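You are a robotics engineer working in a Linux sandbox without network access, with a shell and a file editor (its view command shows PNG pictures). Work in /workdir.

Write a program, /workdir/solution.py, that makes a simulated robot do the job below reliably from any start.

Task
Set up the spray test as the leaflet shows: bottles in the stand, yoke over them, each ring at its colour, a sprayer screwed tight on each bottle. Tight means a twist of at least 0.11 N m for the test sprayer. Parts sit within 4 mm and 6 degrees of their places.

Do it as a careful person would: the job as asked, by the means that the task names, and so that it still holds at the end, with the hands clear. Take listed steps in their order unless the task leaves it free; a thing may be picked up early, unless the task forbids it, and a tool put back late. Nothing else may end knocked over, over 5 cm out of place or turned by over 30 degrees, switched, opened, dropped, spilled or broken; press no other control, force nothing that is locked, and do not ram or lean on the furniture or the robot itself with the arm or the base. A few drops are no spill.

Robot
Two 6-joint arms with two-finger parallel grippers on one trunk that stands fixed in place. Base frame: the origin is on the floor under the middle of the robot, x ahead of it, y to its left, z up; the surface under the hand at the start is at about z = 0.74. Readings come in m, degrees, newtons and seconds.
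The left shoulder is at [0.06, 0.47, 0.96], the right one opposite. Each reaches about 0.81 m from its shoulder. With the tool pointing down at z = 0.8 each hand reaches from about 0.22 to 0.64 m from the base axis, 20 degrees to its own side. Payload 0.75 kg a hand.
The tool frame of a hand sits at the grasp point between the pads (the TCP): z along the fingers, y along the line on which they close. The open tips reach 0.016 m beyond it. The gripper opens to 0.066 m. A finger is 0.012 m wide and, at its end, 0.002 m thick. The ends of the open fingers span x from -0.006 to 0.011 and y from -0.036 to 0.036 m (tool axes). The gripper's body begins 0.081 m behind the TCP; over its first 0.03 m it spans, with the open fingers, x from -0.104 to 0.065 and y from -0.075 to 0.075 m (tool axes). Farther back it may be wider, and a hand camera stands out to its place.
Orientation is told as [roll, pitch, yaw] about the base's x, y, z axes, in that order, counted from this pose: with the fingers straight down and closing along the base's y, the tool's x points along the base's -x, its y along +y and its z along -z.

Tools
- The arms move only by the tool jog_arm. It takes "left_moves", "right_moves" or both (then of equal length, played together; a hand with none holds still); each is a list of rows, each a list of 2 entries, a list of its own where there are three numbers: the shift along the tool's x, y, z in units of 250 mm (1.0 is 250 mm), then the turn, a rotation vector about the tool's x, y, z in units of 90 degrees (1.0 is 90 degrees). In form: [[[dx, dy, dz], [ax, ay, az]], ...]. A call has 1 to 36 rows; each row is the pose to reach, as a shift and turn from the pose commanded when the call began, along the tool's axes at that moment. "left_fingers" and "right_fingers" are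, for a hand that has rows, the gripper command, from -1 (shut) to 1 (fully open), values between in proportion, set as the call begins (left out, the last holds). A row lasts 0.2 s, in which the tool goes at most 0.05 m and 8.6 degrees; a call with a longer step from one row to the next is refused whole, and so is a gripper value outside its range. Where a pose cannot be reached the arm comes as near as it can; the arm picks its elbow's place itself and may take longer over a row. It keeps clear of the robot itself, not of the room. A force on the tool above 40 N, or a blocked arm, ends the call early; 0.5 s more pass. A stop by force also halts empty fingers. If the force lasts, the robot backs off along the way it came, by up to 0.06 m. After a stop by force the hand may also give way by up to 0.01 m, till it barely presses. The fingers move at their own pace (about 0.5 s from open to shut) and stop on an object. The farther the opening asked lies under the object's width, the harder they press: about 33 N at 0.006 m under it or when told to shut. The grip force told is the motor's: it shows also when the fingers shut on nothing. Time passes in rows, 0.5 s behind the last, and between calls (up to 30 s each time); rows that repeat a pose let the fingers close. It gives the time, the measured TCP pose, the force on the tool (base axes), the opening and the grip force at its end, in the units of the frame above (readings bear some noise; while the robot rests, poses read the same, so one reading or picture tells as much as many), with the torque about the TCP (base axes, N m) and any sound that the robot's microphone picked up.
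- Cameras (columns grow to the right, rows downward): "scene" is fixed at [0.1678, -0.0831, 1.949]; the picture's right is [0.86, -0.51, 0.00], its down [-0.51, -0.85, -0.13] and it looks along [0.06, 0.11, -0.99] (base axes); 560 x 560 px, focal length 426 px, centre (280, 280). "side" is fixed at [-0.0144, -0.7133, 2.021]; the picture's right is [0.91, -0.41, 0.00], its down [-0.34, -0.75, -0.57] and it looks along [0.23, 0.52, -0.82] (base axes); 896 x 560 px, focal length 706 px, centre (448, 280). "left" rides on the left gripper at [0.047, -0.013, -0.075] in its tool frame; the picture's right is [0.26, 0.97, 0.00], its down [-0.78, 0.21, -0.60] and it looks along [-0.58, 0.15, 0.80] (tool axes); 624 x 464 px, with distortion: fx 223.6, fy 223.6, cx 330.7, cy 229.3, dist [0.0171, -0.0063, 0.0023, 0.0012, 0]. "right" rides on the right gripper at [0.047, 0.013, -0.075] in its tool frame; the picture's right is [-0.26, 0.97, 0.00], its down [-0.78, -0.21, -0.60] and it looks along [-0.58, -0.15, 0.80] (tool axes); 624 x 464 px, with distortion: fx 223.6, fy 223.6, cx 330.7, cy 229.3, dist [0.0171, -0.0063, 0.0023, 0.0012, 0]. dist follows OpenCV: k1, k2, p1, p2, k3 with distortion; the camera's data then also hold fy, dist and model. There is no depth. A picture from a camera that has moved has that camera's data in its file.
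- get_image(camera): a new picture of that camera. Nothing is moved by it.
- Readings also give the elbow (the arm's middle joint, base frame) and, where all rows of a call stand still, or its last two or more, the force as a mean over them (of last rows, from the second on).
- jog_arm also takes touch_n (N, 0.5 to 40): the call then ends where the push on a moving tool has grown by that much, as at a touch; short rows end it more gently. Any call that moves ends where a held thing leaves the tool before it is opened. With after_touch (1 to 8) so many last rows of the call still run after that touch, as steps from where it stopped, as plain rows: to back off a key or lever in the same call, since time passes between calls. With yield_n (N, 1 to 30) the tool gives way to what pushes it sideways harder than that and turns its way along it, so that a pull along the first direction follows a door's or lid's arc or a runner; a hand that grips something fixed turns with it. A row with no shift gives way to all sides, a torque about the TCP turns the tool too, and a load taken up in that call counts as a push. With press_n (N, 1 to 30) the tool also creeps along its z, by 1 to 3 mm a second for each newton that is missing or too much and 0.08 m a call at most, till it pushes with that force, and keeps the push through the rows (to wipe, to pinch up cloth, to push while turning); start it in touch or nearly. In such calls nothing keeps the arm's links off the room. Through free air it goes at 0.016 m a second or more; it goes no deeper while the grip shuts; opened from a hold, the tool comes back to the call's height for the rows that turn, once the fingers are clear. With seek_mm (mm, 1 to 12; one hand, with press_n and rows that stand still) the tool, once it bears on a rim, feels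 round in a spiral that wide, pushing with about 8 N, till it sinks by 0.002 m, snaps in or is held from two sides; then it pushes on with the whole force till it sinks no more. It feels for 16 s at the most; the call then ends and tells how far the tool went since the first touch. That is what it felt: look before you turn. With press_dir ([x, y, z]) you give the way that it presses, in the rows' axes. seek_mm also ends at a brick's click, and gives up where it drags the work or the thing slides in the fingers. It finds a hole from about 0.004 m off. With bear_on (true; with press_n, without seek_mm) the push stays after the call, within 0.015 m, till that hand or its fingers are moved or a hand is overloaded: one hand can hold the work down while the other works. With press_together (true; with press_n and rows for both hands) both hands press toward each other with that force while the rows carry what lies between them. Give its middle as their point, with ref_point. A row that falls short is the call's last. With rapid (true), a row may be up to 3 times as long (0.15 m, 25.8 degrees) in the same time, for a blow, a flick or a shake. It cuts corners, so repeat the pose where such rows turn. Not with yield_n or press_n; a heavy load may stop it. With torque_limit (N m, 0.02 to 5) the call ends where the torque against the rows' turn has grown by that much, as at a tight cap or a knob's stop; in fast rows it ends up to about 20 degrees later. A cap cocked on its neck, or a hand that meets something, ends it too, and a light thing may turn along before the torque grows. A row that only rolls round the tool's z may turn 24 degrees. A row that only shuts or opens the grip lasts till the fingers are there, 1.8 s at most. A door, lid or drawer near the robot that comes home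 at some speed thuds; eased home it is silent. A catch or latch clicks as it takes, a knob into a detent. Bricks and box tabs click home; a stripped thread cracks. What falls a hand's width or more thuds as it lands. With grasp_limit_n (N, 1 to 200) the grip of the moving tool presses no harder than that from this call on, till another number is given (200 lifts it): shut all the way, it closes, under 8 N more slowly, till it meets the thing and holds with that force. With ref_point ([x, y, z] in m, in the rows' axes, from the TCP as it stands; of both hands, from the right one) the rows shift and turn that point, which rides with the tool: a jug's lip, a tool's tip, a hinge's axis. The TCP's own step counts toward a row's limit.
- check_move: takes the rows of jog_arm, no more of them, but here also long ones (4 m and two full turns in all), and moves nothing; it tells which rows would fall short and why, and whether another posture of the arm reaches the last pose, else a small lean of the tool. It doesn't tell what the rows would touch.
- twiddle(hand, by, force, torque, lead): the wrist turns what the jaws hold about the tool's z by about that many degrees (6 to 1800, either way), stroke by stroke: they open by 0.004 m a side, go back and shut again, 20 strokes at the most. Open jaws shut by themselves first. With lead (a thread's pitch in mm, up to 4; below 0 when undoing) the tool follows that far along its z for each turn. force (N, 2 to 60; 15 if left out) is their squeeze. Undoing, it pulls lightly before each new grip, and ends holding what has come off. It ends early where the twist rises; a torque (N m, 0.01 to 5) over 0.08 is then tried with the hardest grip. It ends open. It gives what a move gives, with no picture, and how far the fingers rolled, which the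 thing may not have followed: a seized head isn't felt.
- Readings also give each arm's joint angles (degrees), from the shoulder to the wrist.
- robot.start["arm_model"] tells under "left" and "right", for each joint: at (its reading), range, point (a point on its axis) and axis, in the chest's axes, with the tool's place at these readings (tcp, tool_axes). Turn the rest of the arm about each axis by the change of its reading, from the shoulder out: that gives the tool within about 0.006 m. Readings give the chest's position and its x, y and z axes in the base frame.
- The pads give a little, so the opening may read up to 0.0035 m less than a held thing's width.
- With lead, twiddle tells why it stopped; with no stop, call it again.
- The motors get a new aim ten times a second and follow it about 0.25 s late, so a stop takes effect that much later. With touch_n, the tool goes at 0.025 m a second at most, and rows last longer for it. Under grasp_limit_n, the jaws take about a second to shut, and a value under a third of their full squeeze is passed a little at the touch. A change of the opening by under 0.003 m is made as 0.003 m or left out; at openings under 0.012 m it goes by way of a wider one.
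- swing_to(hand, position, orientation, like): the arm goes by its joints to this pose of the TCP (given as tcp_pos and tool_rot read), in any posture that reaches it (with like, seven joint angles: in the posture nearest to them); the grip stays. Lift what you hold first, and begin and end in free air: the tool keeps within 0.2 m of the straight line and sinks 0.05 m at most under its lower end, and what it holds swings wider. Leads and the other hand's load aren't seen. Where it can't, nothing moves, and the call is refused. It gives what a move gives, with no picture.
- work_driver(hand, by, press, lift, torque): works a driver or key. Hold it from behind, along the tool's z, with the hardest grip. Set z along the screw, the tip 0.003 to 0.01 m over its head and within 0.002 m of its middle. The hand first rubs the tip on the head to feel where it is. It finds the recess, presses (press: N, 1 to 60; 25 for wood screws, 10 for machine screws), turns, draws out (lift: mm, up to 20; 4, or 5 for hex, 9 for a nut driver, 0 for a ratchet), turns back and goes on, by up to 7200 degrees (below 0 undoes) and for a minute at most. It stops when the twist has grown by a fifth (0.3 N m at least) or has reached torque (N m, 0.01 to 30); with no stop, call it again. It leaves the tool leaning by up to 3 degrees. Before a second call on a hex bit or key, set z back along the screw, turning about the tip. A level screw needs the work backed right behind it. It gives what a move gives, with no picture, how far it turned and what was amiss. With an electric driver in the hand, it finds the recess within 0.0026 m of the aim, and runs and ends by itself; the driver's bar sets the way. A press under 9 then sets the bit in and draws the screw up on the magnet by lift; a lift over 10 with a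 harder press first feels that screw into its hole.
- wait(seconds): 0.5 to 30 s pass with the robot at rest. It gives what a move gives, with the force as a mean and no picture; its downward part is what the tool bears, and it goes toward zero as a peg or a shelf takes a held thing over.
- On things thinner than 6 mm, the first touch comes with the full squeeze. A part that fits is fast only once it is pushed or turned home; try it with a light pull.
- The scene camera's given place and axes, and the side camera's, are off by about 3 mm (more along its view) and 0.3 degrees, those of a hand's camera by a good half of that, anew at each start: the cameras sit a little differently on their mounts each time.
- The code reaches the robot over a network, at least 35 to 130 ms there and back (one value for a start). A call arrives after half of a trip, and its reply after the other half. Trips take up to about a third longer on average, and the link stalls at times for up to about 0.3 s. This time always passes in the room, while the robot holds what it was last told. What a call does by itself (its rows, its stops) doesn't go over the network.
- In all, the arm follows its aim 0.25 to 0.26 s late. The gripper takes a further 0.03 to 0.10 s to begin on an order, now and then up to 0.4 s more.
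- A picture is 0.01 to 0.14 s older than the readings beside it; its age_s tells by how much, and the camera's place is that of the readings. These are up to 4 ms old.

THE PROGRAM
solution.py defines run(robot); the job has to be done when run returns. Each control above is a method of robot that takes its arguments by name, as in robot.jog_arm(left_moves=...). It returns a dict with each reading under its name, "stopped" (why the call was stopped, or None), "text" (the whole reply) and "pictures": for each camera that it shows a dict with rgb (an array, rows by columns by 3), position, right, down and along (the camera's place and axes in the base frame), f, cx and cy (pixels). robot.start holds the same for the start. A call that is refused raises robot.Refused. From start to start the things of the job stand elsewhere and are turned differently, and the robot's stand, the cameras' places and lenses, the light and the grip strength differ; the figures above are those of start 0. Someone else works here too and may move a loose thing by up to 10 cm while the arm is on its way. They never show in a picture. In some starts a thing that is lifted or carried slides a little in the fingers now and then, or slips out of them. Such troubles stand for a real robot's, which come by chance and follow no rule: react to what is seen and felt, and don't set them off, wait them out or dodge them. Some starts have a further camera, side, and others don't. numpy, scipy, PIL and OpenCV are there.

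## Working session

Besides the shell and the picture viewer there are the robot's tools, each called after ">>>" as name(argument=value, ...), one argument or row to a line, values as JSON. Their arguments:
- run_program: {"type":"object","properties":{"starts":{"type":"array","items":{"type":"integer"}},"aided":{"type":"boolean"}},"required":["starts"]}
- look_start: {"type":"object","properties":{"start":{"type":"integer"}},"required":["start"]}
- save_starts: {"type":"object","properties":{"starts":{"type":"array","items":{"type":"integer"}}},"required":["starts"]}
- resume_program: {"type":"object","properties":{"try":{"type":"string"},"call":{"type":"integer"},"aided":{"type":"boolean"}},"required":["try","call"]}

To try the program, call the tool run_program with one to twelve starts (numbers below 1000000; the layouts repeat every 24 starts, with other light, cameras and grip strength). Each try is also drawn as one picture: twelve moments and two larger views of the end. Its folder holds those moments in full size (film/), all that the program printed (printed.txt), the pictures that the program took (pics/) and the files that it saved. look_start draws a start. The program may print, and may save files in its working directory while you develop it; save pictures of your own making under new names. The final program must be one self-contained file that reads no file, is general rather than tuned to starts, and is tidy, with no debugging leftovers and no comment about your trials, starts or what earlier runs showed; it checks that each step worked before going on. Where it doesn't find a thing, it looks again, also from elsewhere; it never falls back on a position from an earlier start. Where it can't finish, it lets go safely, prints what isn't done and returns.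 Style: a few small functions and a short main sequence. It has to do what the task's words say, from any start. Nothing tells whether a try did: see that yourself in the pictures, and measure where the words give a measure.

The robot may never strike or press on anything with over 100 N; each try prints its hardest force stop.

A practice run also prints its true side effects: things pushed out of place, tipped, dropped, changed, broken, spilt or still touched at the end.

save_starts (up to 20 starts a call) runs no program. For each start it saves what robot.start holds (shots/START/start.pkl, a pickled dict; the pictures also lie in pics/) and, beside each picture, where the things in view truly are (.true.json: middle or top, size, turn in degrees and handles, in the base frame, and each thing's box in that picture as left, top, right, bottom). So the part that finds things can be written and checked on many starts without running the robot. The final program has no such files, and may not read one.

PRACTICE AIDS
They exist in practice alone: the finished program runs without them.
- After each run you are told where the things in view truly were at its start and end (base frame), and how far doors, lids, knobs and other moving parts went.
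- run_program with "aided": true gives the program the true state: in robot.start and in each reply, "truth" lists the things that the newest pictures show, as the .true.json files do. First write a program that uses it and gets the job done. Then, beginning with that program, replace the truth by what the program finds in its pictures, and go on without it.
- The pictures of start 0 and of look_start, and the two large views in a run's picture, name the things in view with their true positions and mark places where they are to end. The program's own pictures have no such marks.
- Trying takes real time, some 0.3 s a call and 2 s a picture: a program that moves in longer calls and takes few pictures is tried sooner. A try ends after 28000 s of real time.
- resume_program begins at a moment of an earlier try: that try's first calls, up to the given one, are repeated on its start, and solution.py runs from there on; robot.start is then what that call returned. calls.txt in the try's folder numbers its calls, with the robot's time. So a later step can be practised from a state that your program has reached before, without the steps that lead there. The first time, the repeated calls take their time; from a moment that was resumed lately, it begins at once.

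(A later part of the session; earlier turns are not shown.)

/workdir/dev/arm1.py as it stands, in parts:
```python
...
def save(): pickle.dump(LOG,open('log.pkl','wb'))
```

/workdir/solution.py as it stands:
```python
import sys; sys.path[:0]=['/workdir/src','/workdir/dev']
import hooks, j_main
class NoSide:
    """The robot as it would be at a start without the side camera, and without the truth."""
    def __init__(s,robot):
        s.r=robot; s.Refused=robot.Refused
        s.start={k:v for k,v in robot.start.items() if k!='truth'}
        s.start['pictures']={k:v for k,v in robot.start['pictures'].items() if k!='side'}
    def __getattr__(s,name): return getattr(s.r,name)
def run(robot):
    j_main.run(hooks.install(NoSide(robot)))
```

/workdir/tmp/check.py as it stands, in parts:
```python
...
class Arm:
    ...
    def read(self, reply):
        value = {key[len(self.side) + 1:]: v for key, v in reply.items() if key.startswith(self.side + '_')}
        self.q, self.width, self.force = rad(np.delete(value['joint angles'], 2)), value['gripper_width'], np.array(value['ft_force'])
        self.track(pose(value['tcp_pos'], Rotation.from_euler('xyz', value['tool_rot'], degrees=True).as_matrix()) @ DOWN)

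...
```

```bash
cd /workdir; cp tmp/sol_037.py solution.py; cmp solution.py runs/037_start208/solution.py && echo "solution.py == file of run 037"
grep -n "TRUE\|tight\|crank\|stroke" runs/038_start222/log.txt | sed -n '1,400p' | awk 'NR>0' | cut -c1-230 | tail -70
```

```text
solution.py == file of run 037
437:[ 420  933]       TRUE [([0.439, 0.038, 0.837], 141.0, 0), ([0.329, 0.031, 0.841], -151.0, 1), ([0.443, -0.067, 0.837], 97.0, 0)]
440:[ 423  938]       TRUE [([0.439, 0.038, 0.837], 141.0, 0), ([0.329, 0.03, 0.841], -151.0, 0), ([0.443, -0.067, 0.837], 97.0, 0)]
442:[ 423  938] crank left tilt 0 yaw -150 idle 6 steps 109
446:[ 431  966]    crank 5 lag 0.5 push -1.2 z 3.0 [-0.8  1.1  0.1]
447:[ 432  968]    crank 10 lag 0.4 push -1.6 z 1.8 [-0.5  1.6 -1.5]
448:[ 433  970]    crank 15 lag 1.0 push 2.0 z 2.3 [ 0.5 -1.9 -0.2]
449:[ 434  972]    crank 20 lag 1.0 push 0.2 z 3.2 [-0.1 -0.2 -0.8]
450:[ 435  974]    crank 25 lag 0.9 push 0.3 z 2.6 [-0.7  0.1 -0.3]
451:[ 436  976]    crank 30 lag 0.2 push 1.0 z 1.1 [-1.1  0.  -1.2]
452:[ 437  978]    crank 35 lag -0.6 push -0.8 z -0.1 [ 0.9 -2.3  0. ]
453:[ 438  980]    crank 40 lag 0.2 push -1.5 z 0.2 [ 0.7 -2.2  0.7]
454:[ 439  982]    crank 45 lag -0.4 push -1.7 z 1.2 [ 0.7 -1.7  1.4]
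455:[ 440  984]    crank 50 lag -0.4 push 0.8 z 1.6 [ 0.1  0.9 -0.3]
456:[ 441  986]    crank 55 lag 1.2 push 1.6 z 2.2 [-1.7  1.8 -1.1]
457:[ 442  988]    crank 60 lag 2.5 push -2.5 z 1.5 [ 4.7 -6.   4.1]
458:[ 443  990]    crank 65 lag 1.3 push 0.4 z 2.7 [ 3.8 -5.3  2.6]
459:[ 444  992]    crank 70 lag 1.3 push 3.5 z -0.9 [ 4.2 -5.5  1.7]
460:[ 445  994]    crank 75 lag 1.3 push 4.4 z 1.5 [ 3.3 -4.3  0.9]
461:[ 446  997]    crank 80 lag 1.1 push 3.4 z 2.2 [ 2.2 -2.7  0.5]
462:[ 447  999]    crank 85 lag 1.7 push 0.4 z 2.0 [ 0.1 -0.4 -1. ]
463:[ 448 1000]    crank 87 lag 1.2 push 3.9 z 2.1 [ 1.4 -3.7  0.1]
464:[ 449 1002]    crank 89 lag 1.4 push 3.9 z 1.8 [ 1.5 -3.8  0.1]
465:[ 450 1004]    crank 91 lag 1.0 push 2.9 z 1.9 [ 2.4 -3.2  1.6]
466:[ 451 1006]    crank 93 lag 1.5 push -0.2 z 1.3 [-0.6  0.4 -0.7]
467:[ 452 1008]    crank 95 lag 2.5 push 1.1 z 2.2 [-1.1 -0.7 -0.2]
468:[ 453 1010]    crank 97 lag 4.2 push 4.7 z 2.4 [-1.  -5.2  1.4]
469:[ 454 1012]    crank 99 lag 9.3 push 5.5 z 2.4 [-0.7 -7.4  1.8]
470:[ 455 1013]    crank 100 lag 10.8 push 5.3 z 2.4 [-3.3 -4.4  0.8]
471:[ 456 1015]    crank 101 lag 12.8 push 6.3 z 2.2 [-2.5 -7.9  5. ]
472:[ 457 1016]    crank 102 lag 12.2 push 7.2 z 2.4 [-6.  -4.1 -0.6]
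473:[ 458 1018]    crank 103 lag 14.8 push 7.9 z 2.7 [-6.8 -4.2  2. ]
474:[ 459 1020]    crank 104 lag 17.4 push 8.9 z 2.8 [-7.9 -4.5  1.6]
475:[ 460 1021]    crank 105 lag 20.2 push 11.7 z 3.0 [-11.4  -2.6  -1. ]
476:[ 464 1027]       TRUE [([0.439, 0.038, 0.837], 141.0, 0), ([0.333, 0.04, 0.837], 117.0, 0), ([0.443, -0.067, 0.837], 97.0, 0)]
477:[ 464 1027] cranked 105 True share 0.72 gone 460 turned 452 lean 0.6 [ 0.21  0.93 -3.9 ]
479:[ 467 1040]       TRUE [([0.439, 0.038, 0.837], 141.0, 0), ([0.333, 0.04, 0.837], 117.0, 0), ([0.443, -0.067, 0.837], 97.0, 0)]
484:[ 473 1050]       TRUE [([0.439, 0.038, 0.837], 141.0, 0), ([0.333, 0.04, 0.837], 117.0, 0), ([0.443, -0.067, 0.837], 97.0, 0)]
487:[ 479 1068]       TRUE [([0.439, 0.038, 0.837], 141.0, 0), ([0.333, 0.04, 0.837], 117.0, 0), ([0.443, -0.067, 0.837], 97.0, 0)]
500:[ 486 1080]       TRUE [([0.439, 0.038, 0.837], 141.0, 0), ([0.327, -0.076, 0.857], -172.0, 0), ([0.333, 0.04, 0.837], 117.0, 0), ([0.443, -0.067, 0.837], 97.0, 0)]
508:[ 489 1084]       TRUE [([0.439, 0.038, 0.837], 141.0, 0), ([0.328, -0.075, 0.842], -172.0, 0), ([0.333, 0.04, 0.837], 117.0, 0), ([0.443, -0.067, 0.837], 97.0, 0)]
511:[ 492 1089]       TRUE [([0.439, 0.038, 0.837], 141.0, 0), ([0.329, -0.074, 0.841], -172.0, 0), ([0.333, 0.04, 0.837], 117.0, 0), ([0.443, -0.067, 0.837], 97.0, 0)]
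513:[ 492 1089] crank right tilt 0 yaw -173 idle 6 steps 109
517:[ 499 1110]    crank 5 lag 0.7 push 1.1 z -0.5 [-0.5 -1.8 -1.3]
518:[ 500 1112]    crank 10 lag 0.6 push 2.7 z -0.2 [-1.8 -3.3 -2.3]
519:[ 501 1114]    crank 15 lag 0.4 push -0.5 z -0.3 [0.  0.5 0.6]
520:[ 502 1116]    crank 20 lag 0.6 push -0.8 z -0.4 [-0.1  1.   0.5]
521:[ 503 1118]    crank 25 lag -0.2 push -0.0 z -0.4 [-0.1  0.2 -0.3]
522:[ 504 1120]    crank 30 lag -0.4 push 2.0 z 2.8 [-1.8 -2.8 -0.4]
523:[ 505 1122]    crank 35 lag 1.5 push 0.4 z 1.6 [0.  1.3 0.2]
524:[ 506 1124]    crank 40 lag 0.6 push -0.5 z 0.7 [ 0.3 -0.4 -0.5]
525:[ 507 1126]    crank 45 lag 1.9 push 2.6 z 0.3 [2.  3.5 0.7]
526:[ 508 1128]    crank 50 lag 1.0 push 2.6 z 0.4 [2.6 2.4 0.3]
527:[ 509 1130]    crank 55 lag 1.5 push 1.7 z 0.8 [ 1.4  1.2 -0.2]
528:[ 510 1132]    crank 60 lag 1.0 push 4.0 z 0.0 [2.8 3.  2.4]
529:[ 511 1134]    crank 65 lag 2.1 push 1.5 z -0.2 [1.3 1.4 0.4]
530:[ 512 1136]    crank 70 lag 2.6 push 2.6 z 0.3 [3.3 2.2 2.7]
531:[ 513 1138]    crank 75 lag 0.0 push -0.0 z -0.1 [0.5 0.6 0. ]
532:[ 514 1140]    crank 80 lag 1.2 push 1.3 z -0.8 [ 0.1 -1.4 -0.9]
533:[ 515 1142]    crank 85 lag 1.0 push -0.8 z -0.4 [0.1 0.8 0.4]
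534:[ 516 1144]    crank 87 lag 0.8 push 1.6 z 0.3 [-0.8 -1.5 -1.2]
535:[ 517 1146]    crank 89 lag 0.4 push 1.6 z -0.4 [-1.1 -1.3 -0.2]
536:[ 518 1148]    crank 91 lag 0.8 push 2.0 z 0.3 [-1.2 -1.6 -1.5]
537:[ 519 1150]    crank 93 lag 0.6 push 4.8 z 1.2 [-1.6 -4.9 -0.7]
538:[ 520 1152]    crank 95 lag 1.8 push 3.7 z 0.9 [-2.5 -2.8  1.9]
539:[ 521 1154]    crank 97 lag 2.6 push 7.2 z 0.6 [-5.  -5.7  0.7]
540:[ 522 1155]    crank 98 lag 2.1 push 4.8 z 2.6 [-3.4 -4.  -1.3]
541:[ 523 1157]    crank 100 lag 6.8 push 9.5 z 2.4 [-8.  -6.7  4. ]
542:[ 524 1159]    crank 101 lag 9.9 push 15.1 z 2.5 [-12.9 -14.    0.7]
543:[ 528 1164]       TRUE [([0.439, 0.038, 0.837], 141.0, 0), ([0.335, -0.067, 0.837], 96.0, 0), ([0.333, 0.04, 0.837], 117.0, 0), ([0.443, -0.067, 0.837], 97.0, 0)]
544:[ 528 1164] cranked 101 True share 0.71 gone 460 turned 450 lean 1.7 [-0.19  0.56 -3.92]
```

```bash
cd /workdir; sed -n 1,24p solution.py; grep -n -i 'open(\|pickle\|import \|truth\|debug\|todo\|trial\|start [0-9]\|layout\|earlier\|note(\|show(\|print(' solution.py; python -m pyflakes solution.py 2>&1 | head; for s in 208 211 212 213 214 215 216 217 218 219; do echo "== $s"; grep -i -c 'thud\|heard' runs/037_start$s/calls.txt; done; head -5 runs/037_start215/calls.txt | cut -c1-200; grep -n -i 'left the tool\|stopp' runs/037_start2*/calls.txt | cut -c1-220 | head -20
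```

```text
"""Sets up the spray test: bottles into the stand, the yoke over them, the rings, and a sprayer screwed tight on each bottle.

The parts are found by fitting their shapes to the pictures. Each arm learns its own errors by looking at the stand.
Every part is looked at before it is taken, in the hand, and after it is let go; what is not as planned is looked for anew.
"""
import itertools
from contextlib import suppress
from functools import lru_cache

import cv2
import numpy as np
from scipy.spatial import cKDTree
from scipy.spatial.transform import Rotation

cv2.setNumThreads(1)
rad, deg, norm, inv = np.radians, np.degrees, np.linalg.norm, np.linalg.inv
X, Z = np.eye(3)[::2]
TABLE = 0.74
rng = np.random.default_rng(1)


class Setback(Exception):
    """A step did not go as planned; the parts have to be looked at anew."""

6:import itertools
7:from contextlib import suppress
8:from functools import lru_cache
10:import cv2
11:import numpy as np
12:from scipy.spatial import cKDTree
13:from scipy.spatial.transform import Rotation
1980:    print('Not done: ' + '; '.join(left) if left else 'The spray test is set up.')
1995:            print('Setback:', trouble)
python3.13: No module named pyflakes
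== 208
0
== 211
0
== 212
0
== 213
0
== 214
0
== 215
0
== 216
0
== 217
0
== 218
0
== 219
0
1 0.8 s swing_to
2 7.3 s jog_arm
3 8.1 s swing_to
4 13.3 s jog_arm
5 13.4 s get_image
```

```bash
cd /workdir; python - <<'EOF'
import re,glob,ast,numpy as np
allt=[]
for d in sorted(glob.glob('runs/038_start*')):
    lines=open(d+'/log.txt').read().split('\n'); last=[]; seats=[]
    for l in lines:
        if 'TRUE' in l:
            t=ast.literal_eval(l.split('TRUE',1)[1].strip())
            for c,y,tilt in t:
                for s in seats:
                    if np.hypot(c[0]-s['c'][0],c[1]-s['c'][1])<0.03 and c[2]<0.8385: s['end']=y; s['tilt']=tilt
            last=[x for x in last if all(np.hypot(x[0][0]-c[0],x[0][1]-c[1])>0.03 for c,_,_ in t)]+t
        if re.search(r'\] crank (left|right)',l):
            for c,y,tilt in last:
                if 0.8395<c[2]<0.844 and all(np.hypot(c[0]-s['c'][0],c[1]-s['c'][1])>0.03 for s in seats): seats.append(dict(c=c,y=y))
    out=[(360+(s['y']-s['end'])%360,s['tilt']) for s in seats if 'end' in s]
    allt+=[o[0] for o in out]
    print(d,out)
print(len(allt),min(allt),max(allt))
EOF
```

```text
runs/038_start220 [(450.0, 0), (452.0, 0), (451.0, 0), (450.0, 0)]
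runs/038_start222 [(452.0, 0), (449.0, 0), (452.0, 0), (452.0, 0)]
runs/038_start224 [(451.0, 0), (451.0, 0), (452.0, 0), (453.0, 0)]
runs/038_start226 [(453.0, 0), (452.0, 0), (453.0, 0), (456.0, 0)]
runs/038_start228 [(453.0, 0), (451.0, 0), (448.0, 0), (451.0, 0)]
runs/038_start233 [(452.0, 0), (452.0, 0), (453.0, 0), (452.0, 0)]
runs/038_start234 [(450.0, 0), (452.0, 0), (452.0, 0), (451.0, 0)]
runs/038_start236 [(442.0, 0), (447.0, 0), (453.0, 0), (451.0, 0)]
32 442.0 456.0
```

```bash
cd /workdir; python - <<'EOF'
from PIL import Image
import glob
ims=[]
for d in sorted(glob.glob('runs/037_start*')):
    f=sorted(glob.glob(d+'/pics/*side*.png'))[-1:]
    film=sorted(glob.glob(d+'/film/*'))
    ims.append(Image.open(d+'/film.png').crop((120,600,520,1000)).convert('RGB'))
W=Image.new('RGB',(400*5,800))
for k,i in enumerate(ims): W.paste(i,(400*(k%5),400*(k//5)))
W.save('tmp/ends037.png'); print(film)
ims=[Image.open(sorted(glob.glob(d+'/film/*'))[-1]).convert('RGB') for d in sorted(glob.glob('runs/037_start*'))]
print(ims[0].size)
W=Image.new('RGB',(400*5,800))
for k,i in enumerate(ims): W.paste(i.resize((400,400)),(400*(k%5),400*(k//5)))
W.save('tmp/ends037_plain.png')
EOF
```

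```text
['runs/037_start219/film/00_0s.png', 'runs/037_start219/film/01_33s.png', 'runs/037_start219/film/02_84s.png', 'runs/037_start219/film/03_136s.png', 'runs/037_start219/film/04_195s.png', 'runs/037_start219/film/05_275s.png', 'runs/037_start219/film/06_344s.png', 'runs/037_start219/film/07_481s.png', 'runs/037_start219/film/08_667s.png', 'runs/037_start219/film/09_827s.png', 'runs/037_start219/film/10_968s.png', 'runs/037_start219/film/11_1118s.png']
(640, 400)
```

View /workdir/tmp/ends037_plain.png

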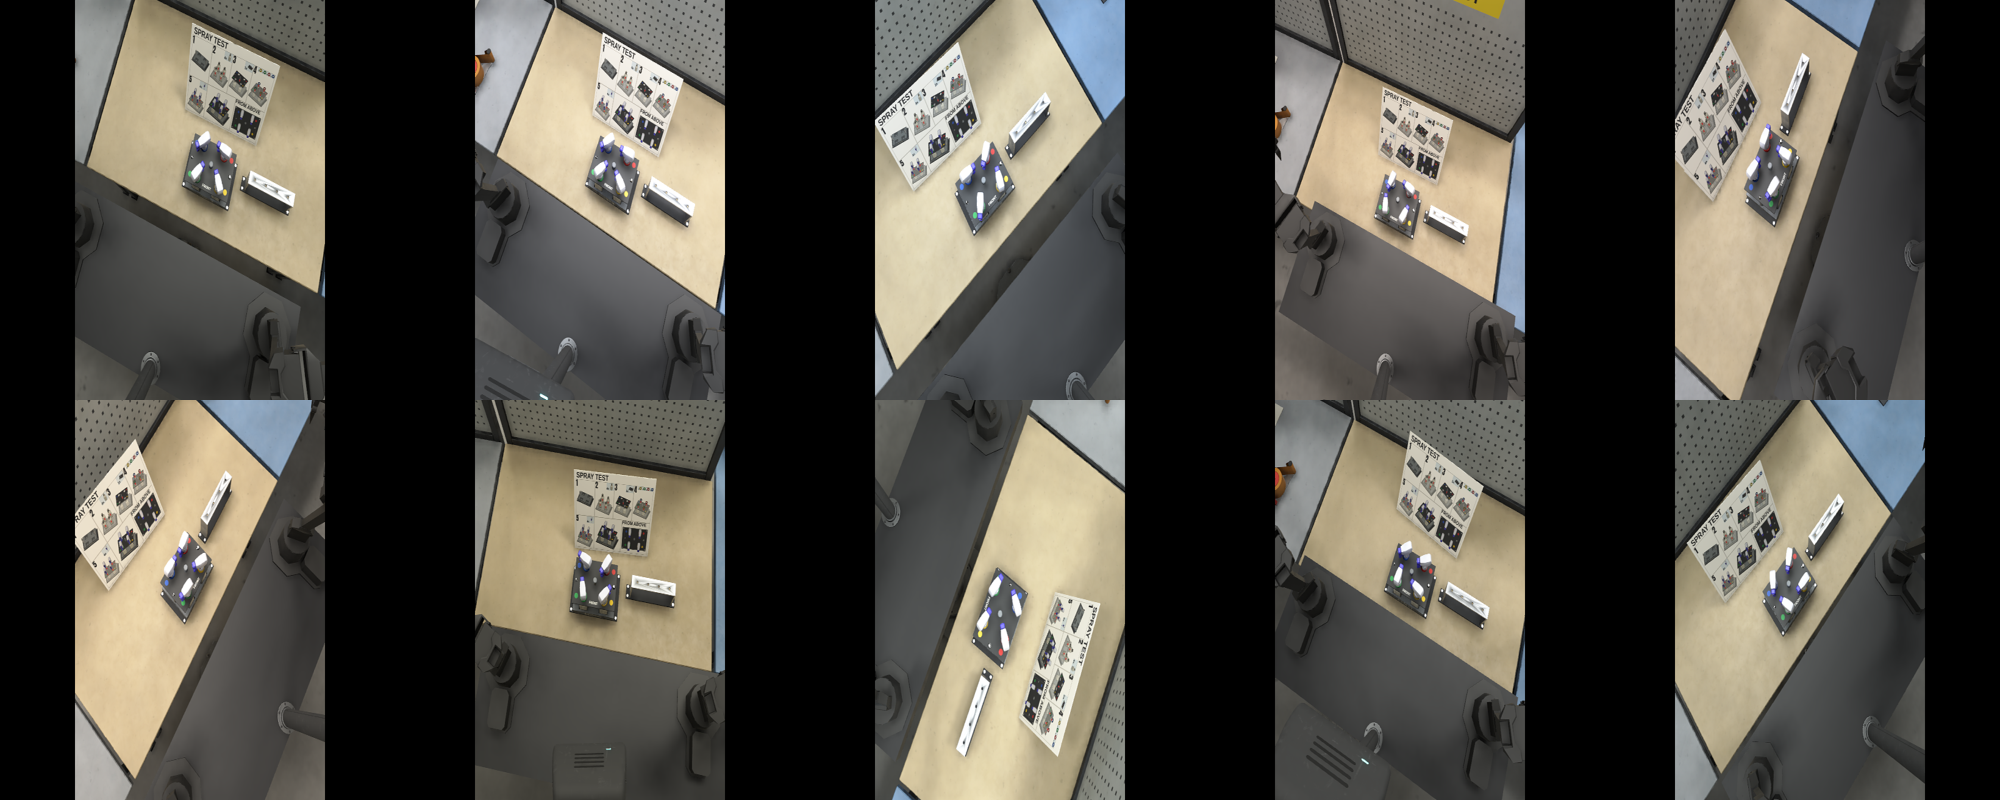

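```bash
cd /workdir; cat runs/037_start215/printed.txt; python - <<'EOF'
import glob
print([f.split('/')[-1] for f in sorted(glob.glob('/workdir/runs/037_start215/pics/*.png'))][-75:])
EOF
cmp solution.py runs/037_start219/solution.py && echo final-ok
```

```text
Setback: the right arm was stopped: stopped in row 5 (right hand): the held thing left the tool; the commanded pose is now the measured one
The spray test is set up.
['184_left.png', '187_left.png', '192_left.png', '198_left.png', '203_left.png', '209_left.png', '212_left.png', '218_right.png', '224_right.png', '230_right.png', '234_right.png', '237_right.png', '241_right.png', '247_right.png', '251_right.png', '256_right.png', '259_right.png', '262_right.png', '268_right.png', '275_right.png', '279_right.png', '282_right.png', '286_right.png', '292_right.png', '296_right.png', '300_right.png', '304_right.png', '307_right.png', '313_right.png', '319_right.png', '323_right.png', '326_right.png', '331_left.png', '337_left.png', '341_left.png', '349_left.png', '352_left.png', '355_left.png', '397_right.png', '416_right.png', '420_right.png', '426_right.png', '431_right.png', '438_right.png', '441_right.png', '444_right.png', '483_right.png', '487_right.png', '493_right.png', '499_right.png', '506_right.png', '509_right.png', '512_right.png', '551_right.png', '556_right.png', '562_right.png', '566_right.png', '570_right.png', '573_right.png', '577_right.png', '584_right.png', '588_right.png', '592_right.png', '603_right.png', '605_right.png', '607_right.png', '610_scene.png', '611_side.png', '614_right.png', '620_right.png', '624_right.png', '631_right.png', '634_right.png', '637_right.png', '674_right.png']
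final-ok
```

```bash
cd /workdir; python - <<'EOF'
from PIL import Image, ImageDraw
d='runs/037_start215/pics/'
n=['592_right','603_right','607_right','610_scene','611_side','614_right']
W=Image.new('RGB',(624*3,464*2))
for k,f in enumerate(n):
    i=Image.open(d+f+'.png').convert('RGB'); i.thumbnail((624,464)); ImageDraw.Draw(i).text((5,5),f,fill='yellow'); W.paste(i,(624*(k%3),464*(k//3)))
W.save('tmp/slip215.png')
EOF
sed -n 545,575p runs/037_start215/calls.txt | tr '\n' ';'
```

```text
545 1165.5 s jog_arm;546 1166.8 s jog_arm;547 1170.5 s jog_arm;548 1170.6 s get_image;549 1174.4 s jog_arm;550 1174.5 s get_image;551 1179.0 s jog_arm;552 1179.1 s get_image;553 1184.0 s jog_arm;554 1184.1 s get_image;555 1184.2 s get_image;556 1186.3 s jog_arm;557 1191.0 s jog_arm;558 1191.1 s get_image;559 1193.2 s jog_arm;560 1195.2 s jog_arm;561 1197.3 s jog_arm;562 1198.5 s jog_arm;563 1200.5 s jog_arm;564 1200.6 s get_image;565 1206.5 s jog_arm;566 1209.3 s jog_arm;567 1211.5 s jog_arm;568 1211.6 s get_image;569 1213.1 s jog_arm;570 1215.1 s jog_arm;571 1217.2 s jog_arm;572 1219.2 s jog_arm;573 1221.2 s jog_arm;574 1223.2 s jog_arm;575 1223.4 s get_image;
```

View /workdir/tmp/slip215.png

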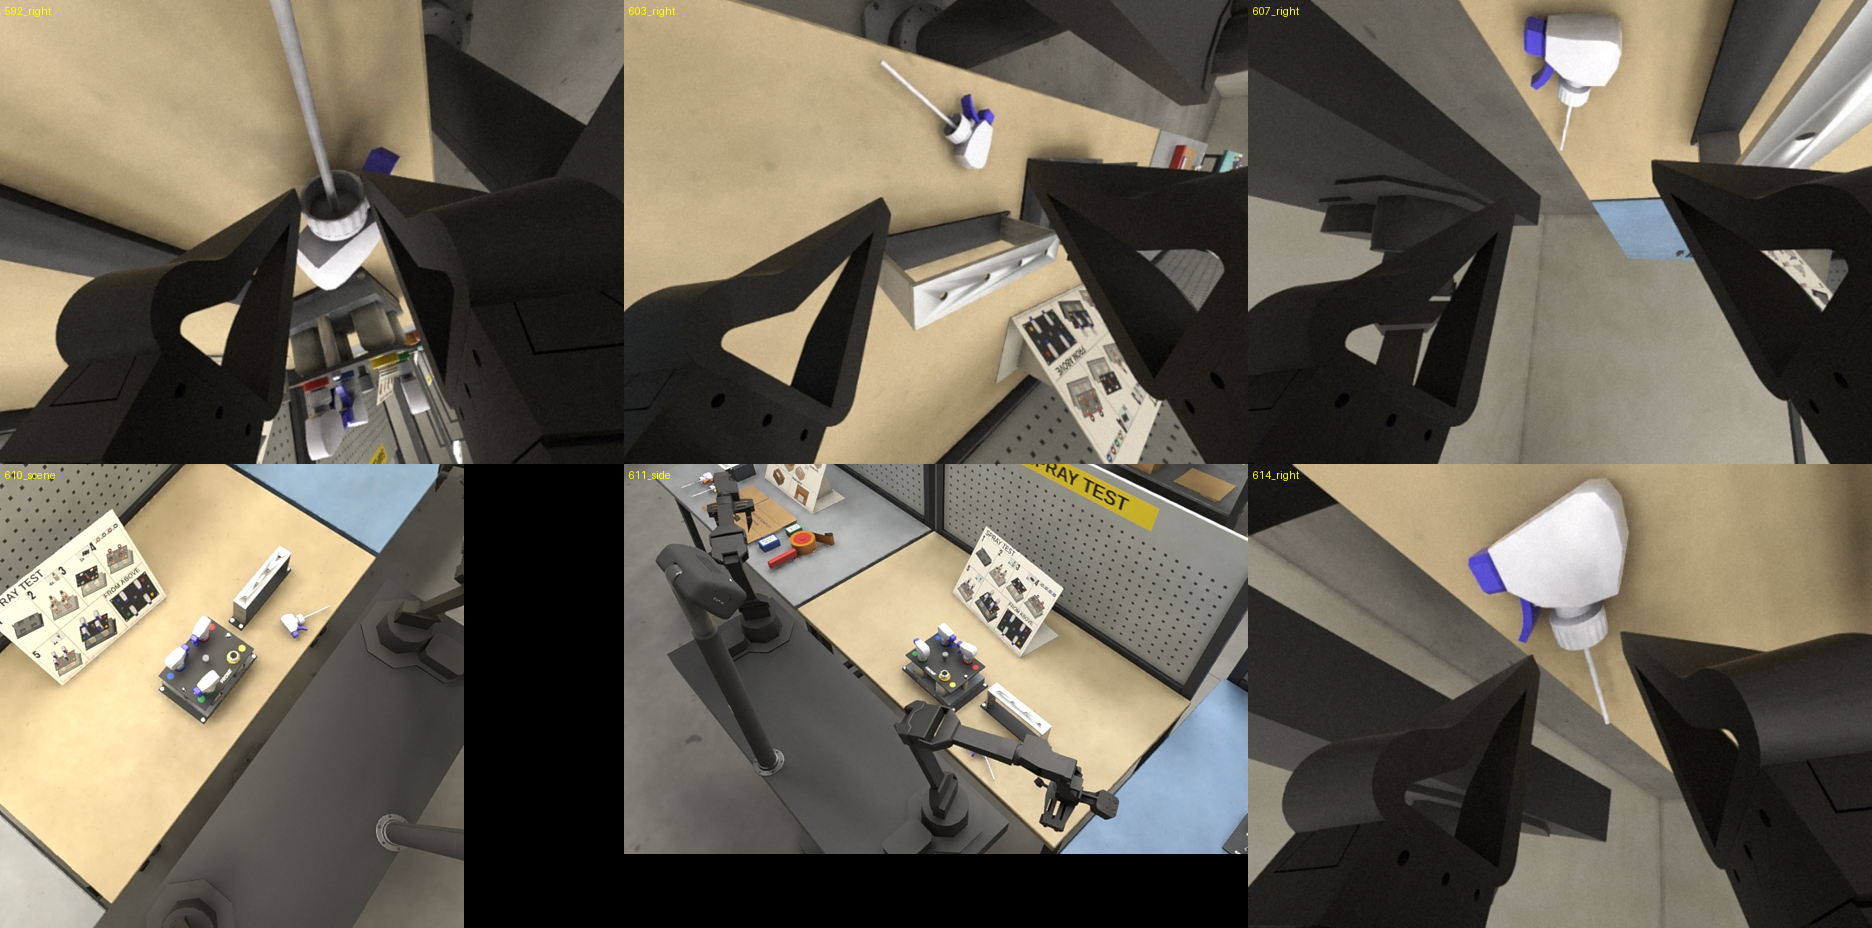

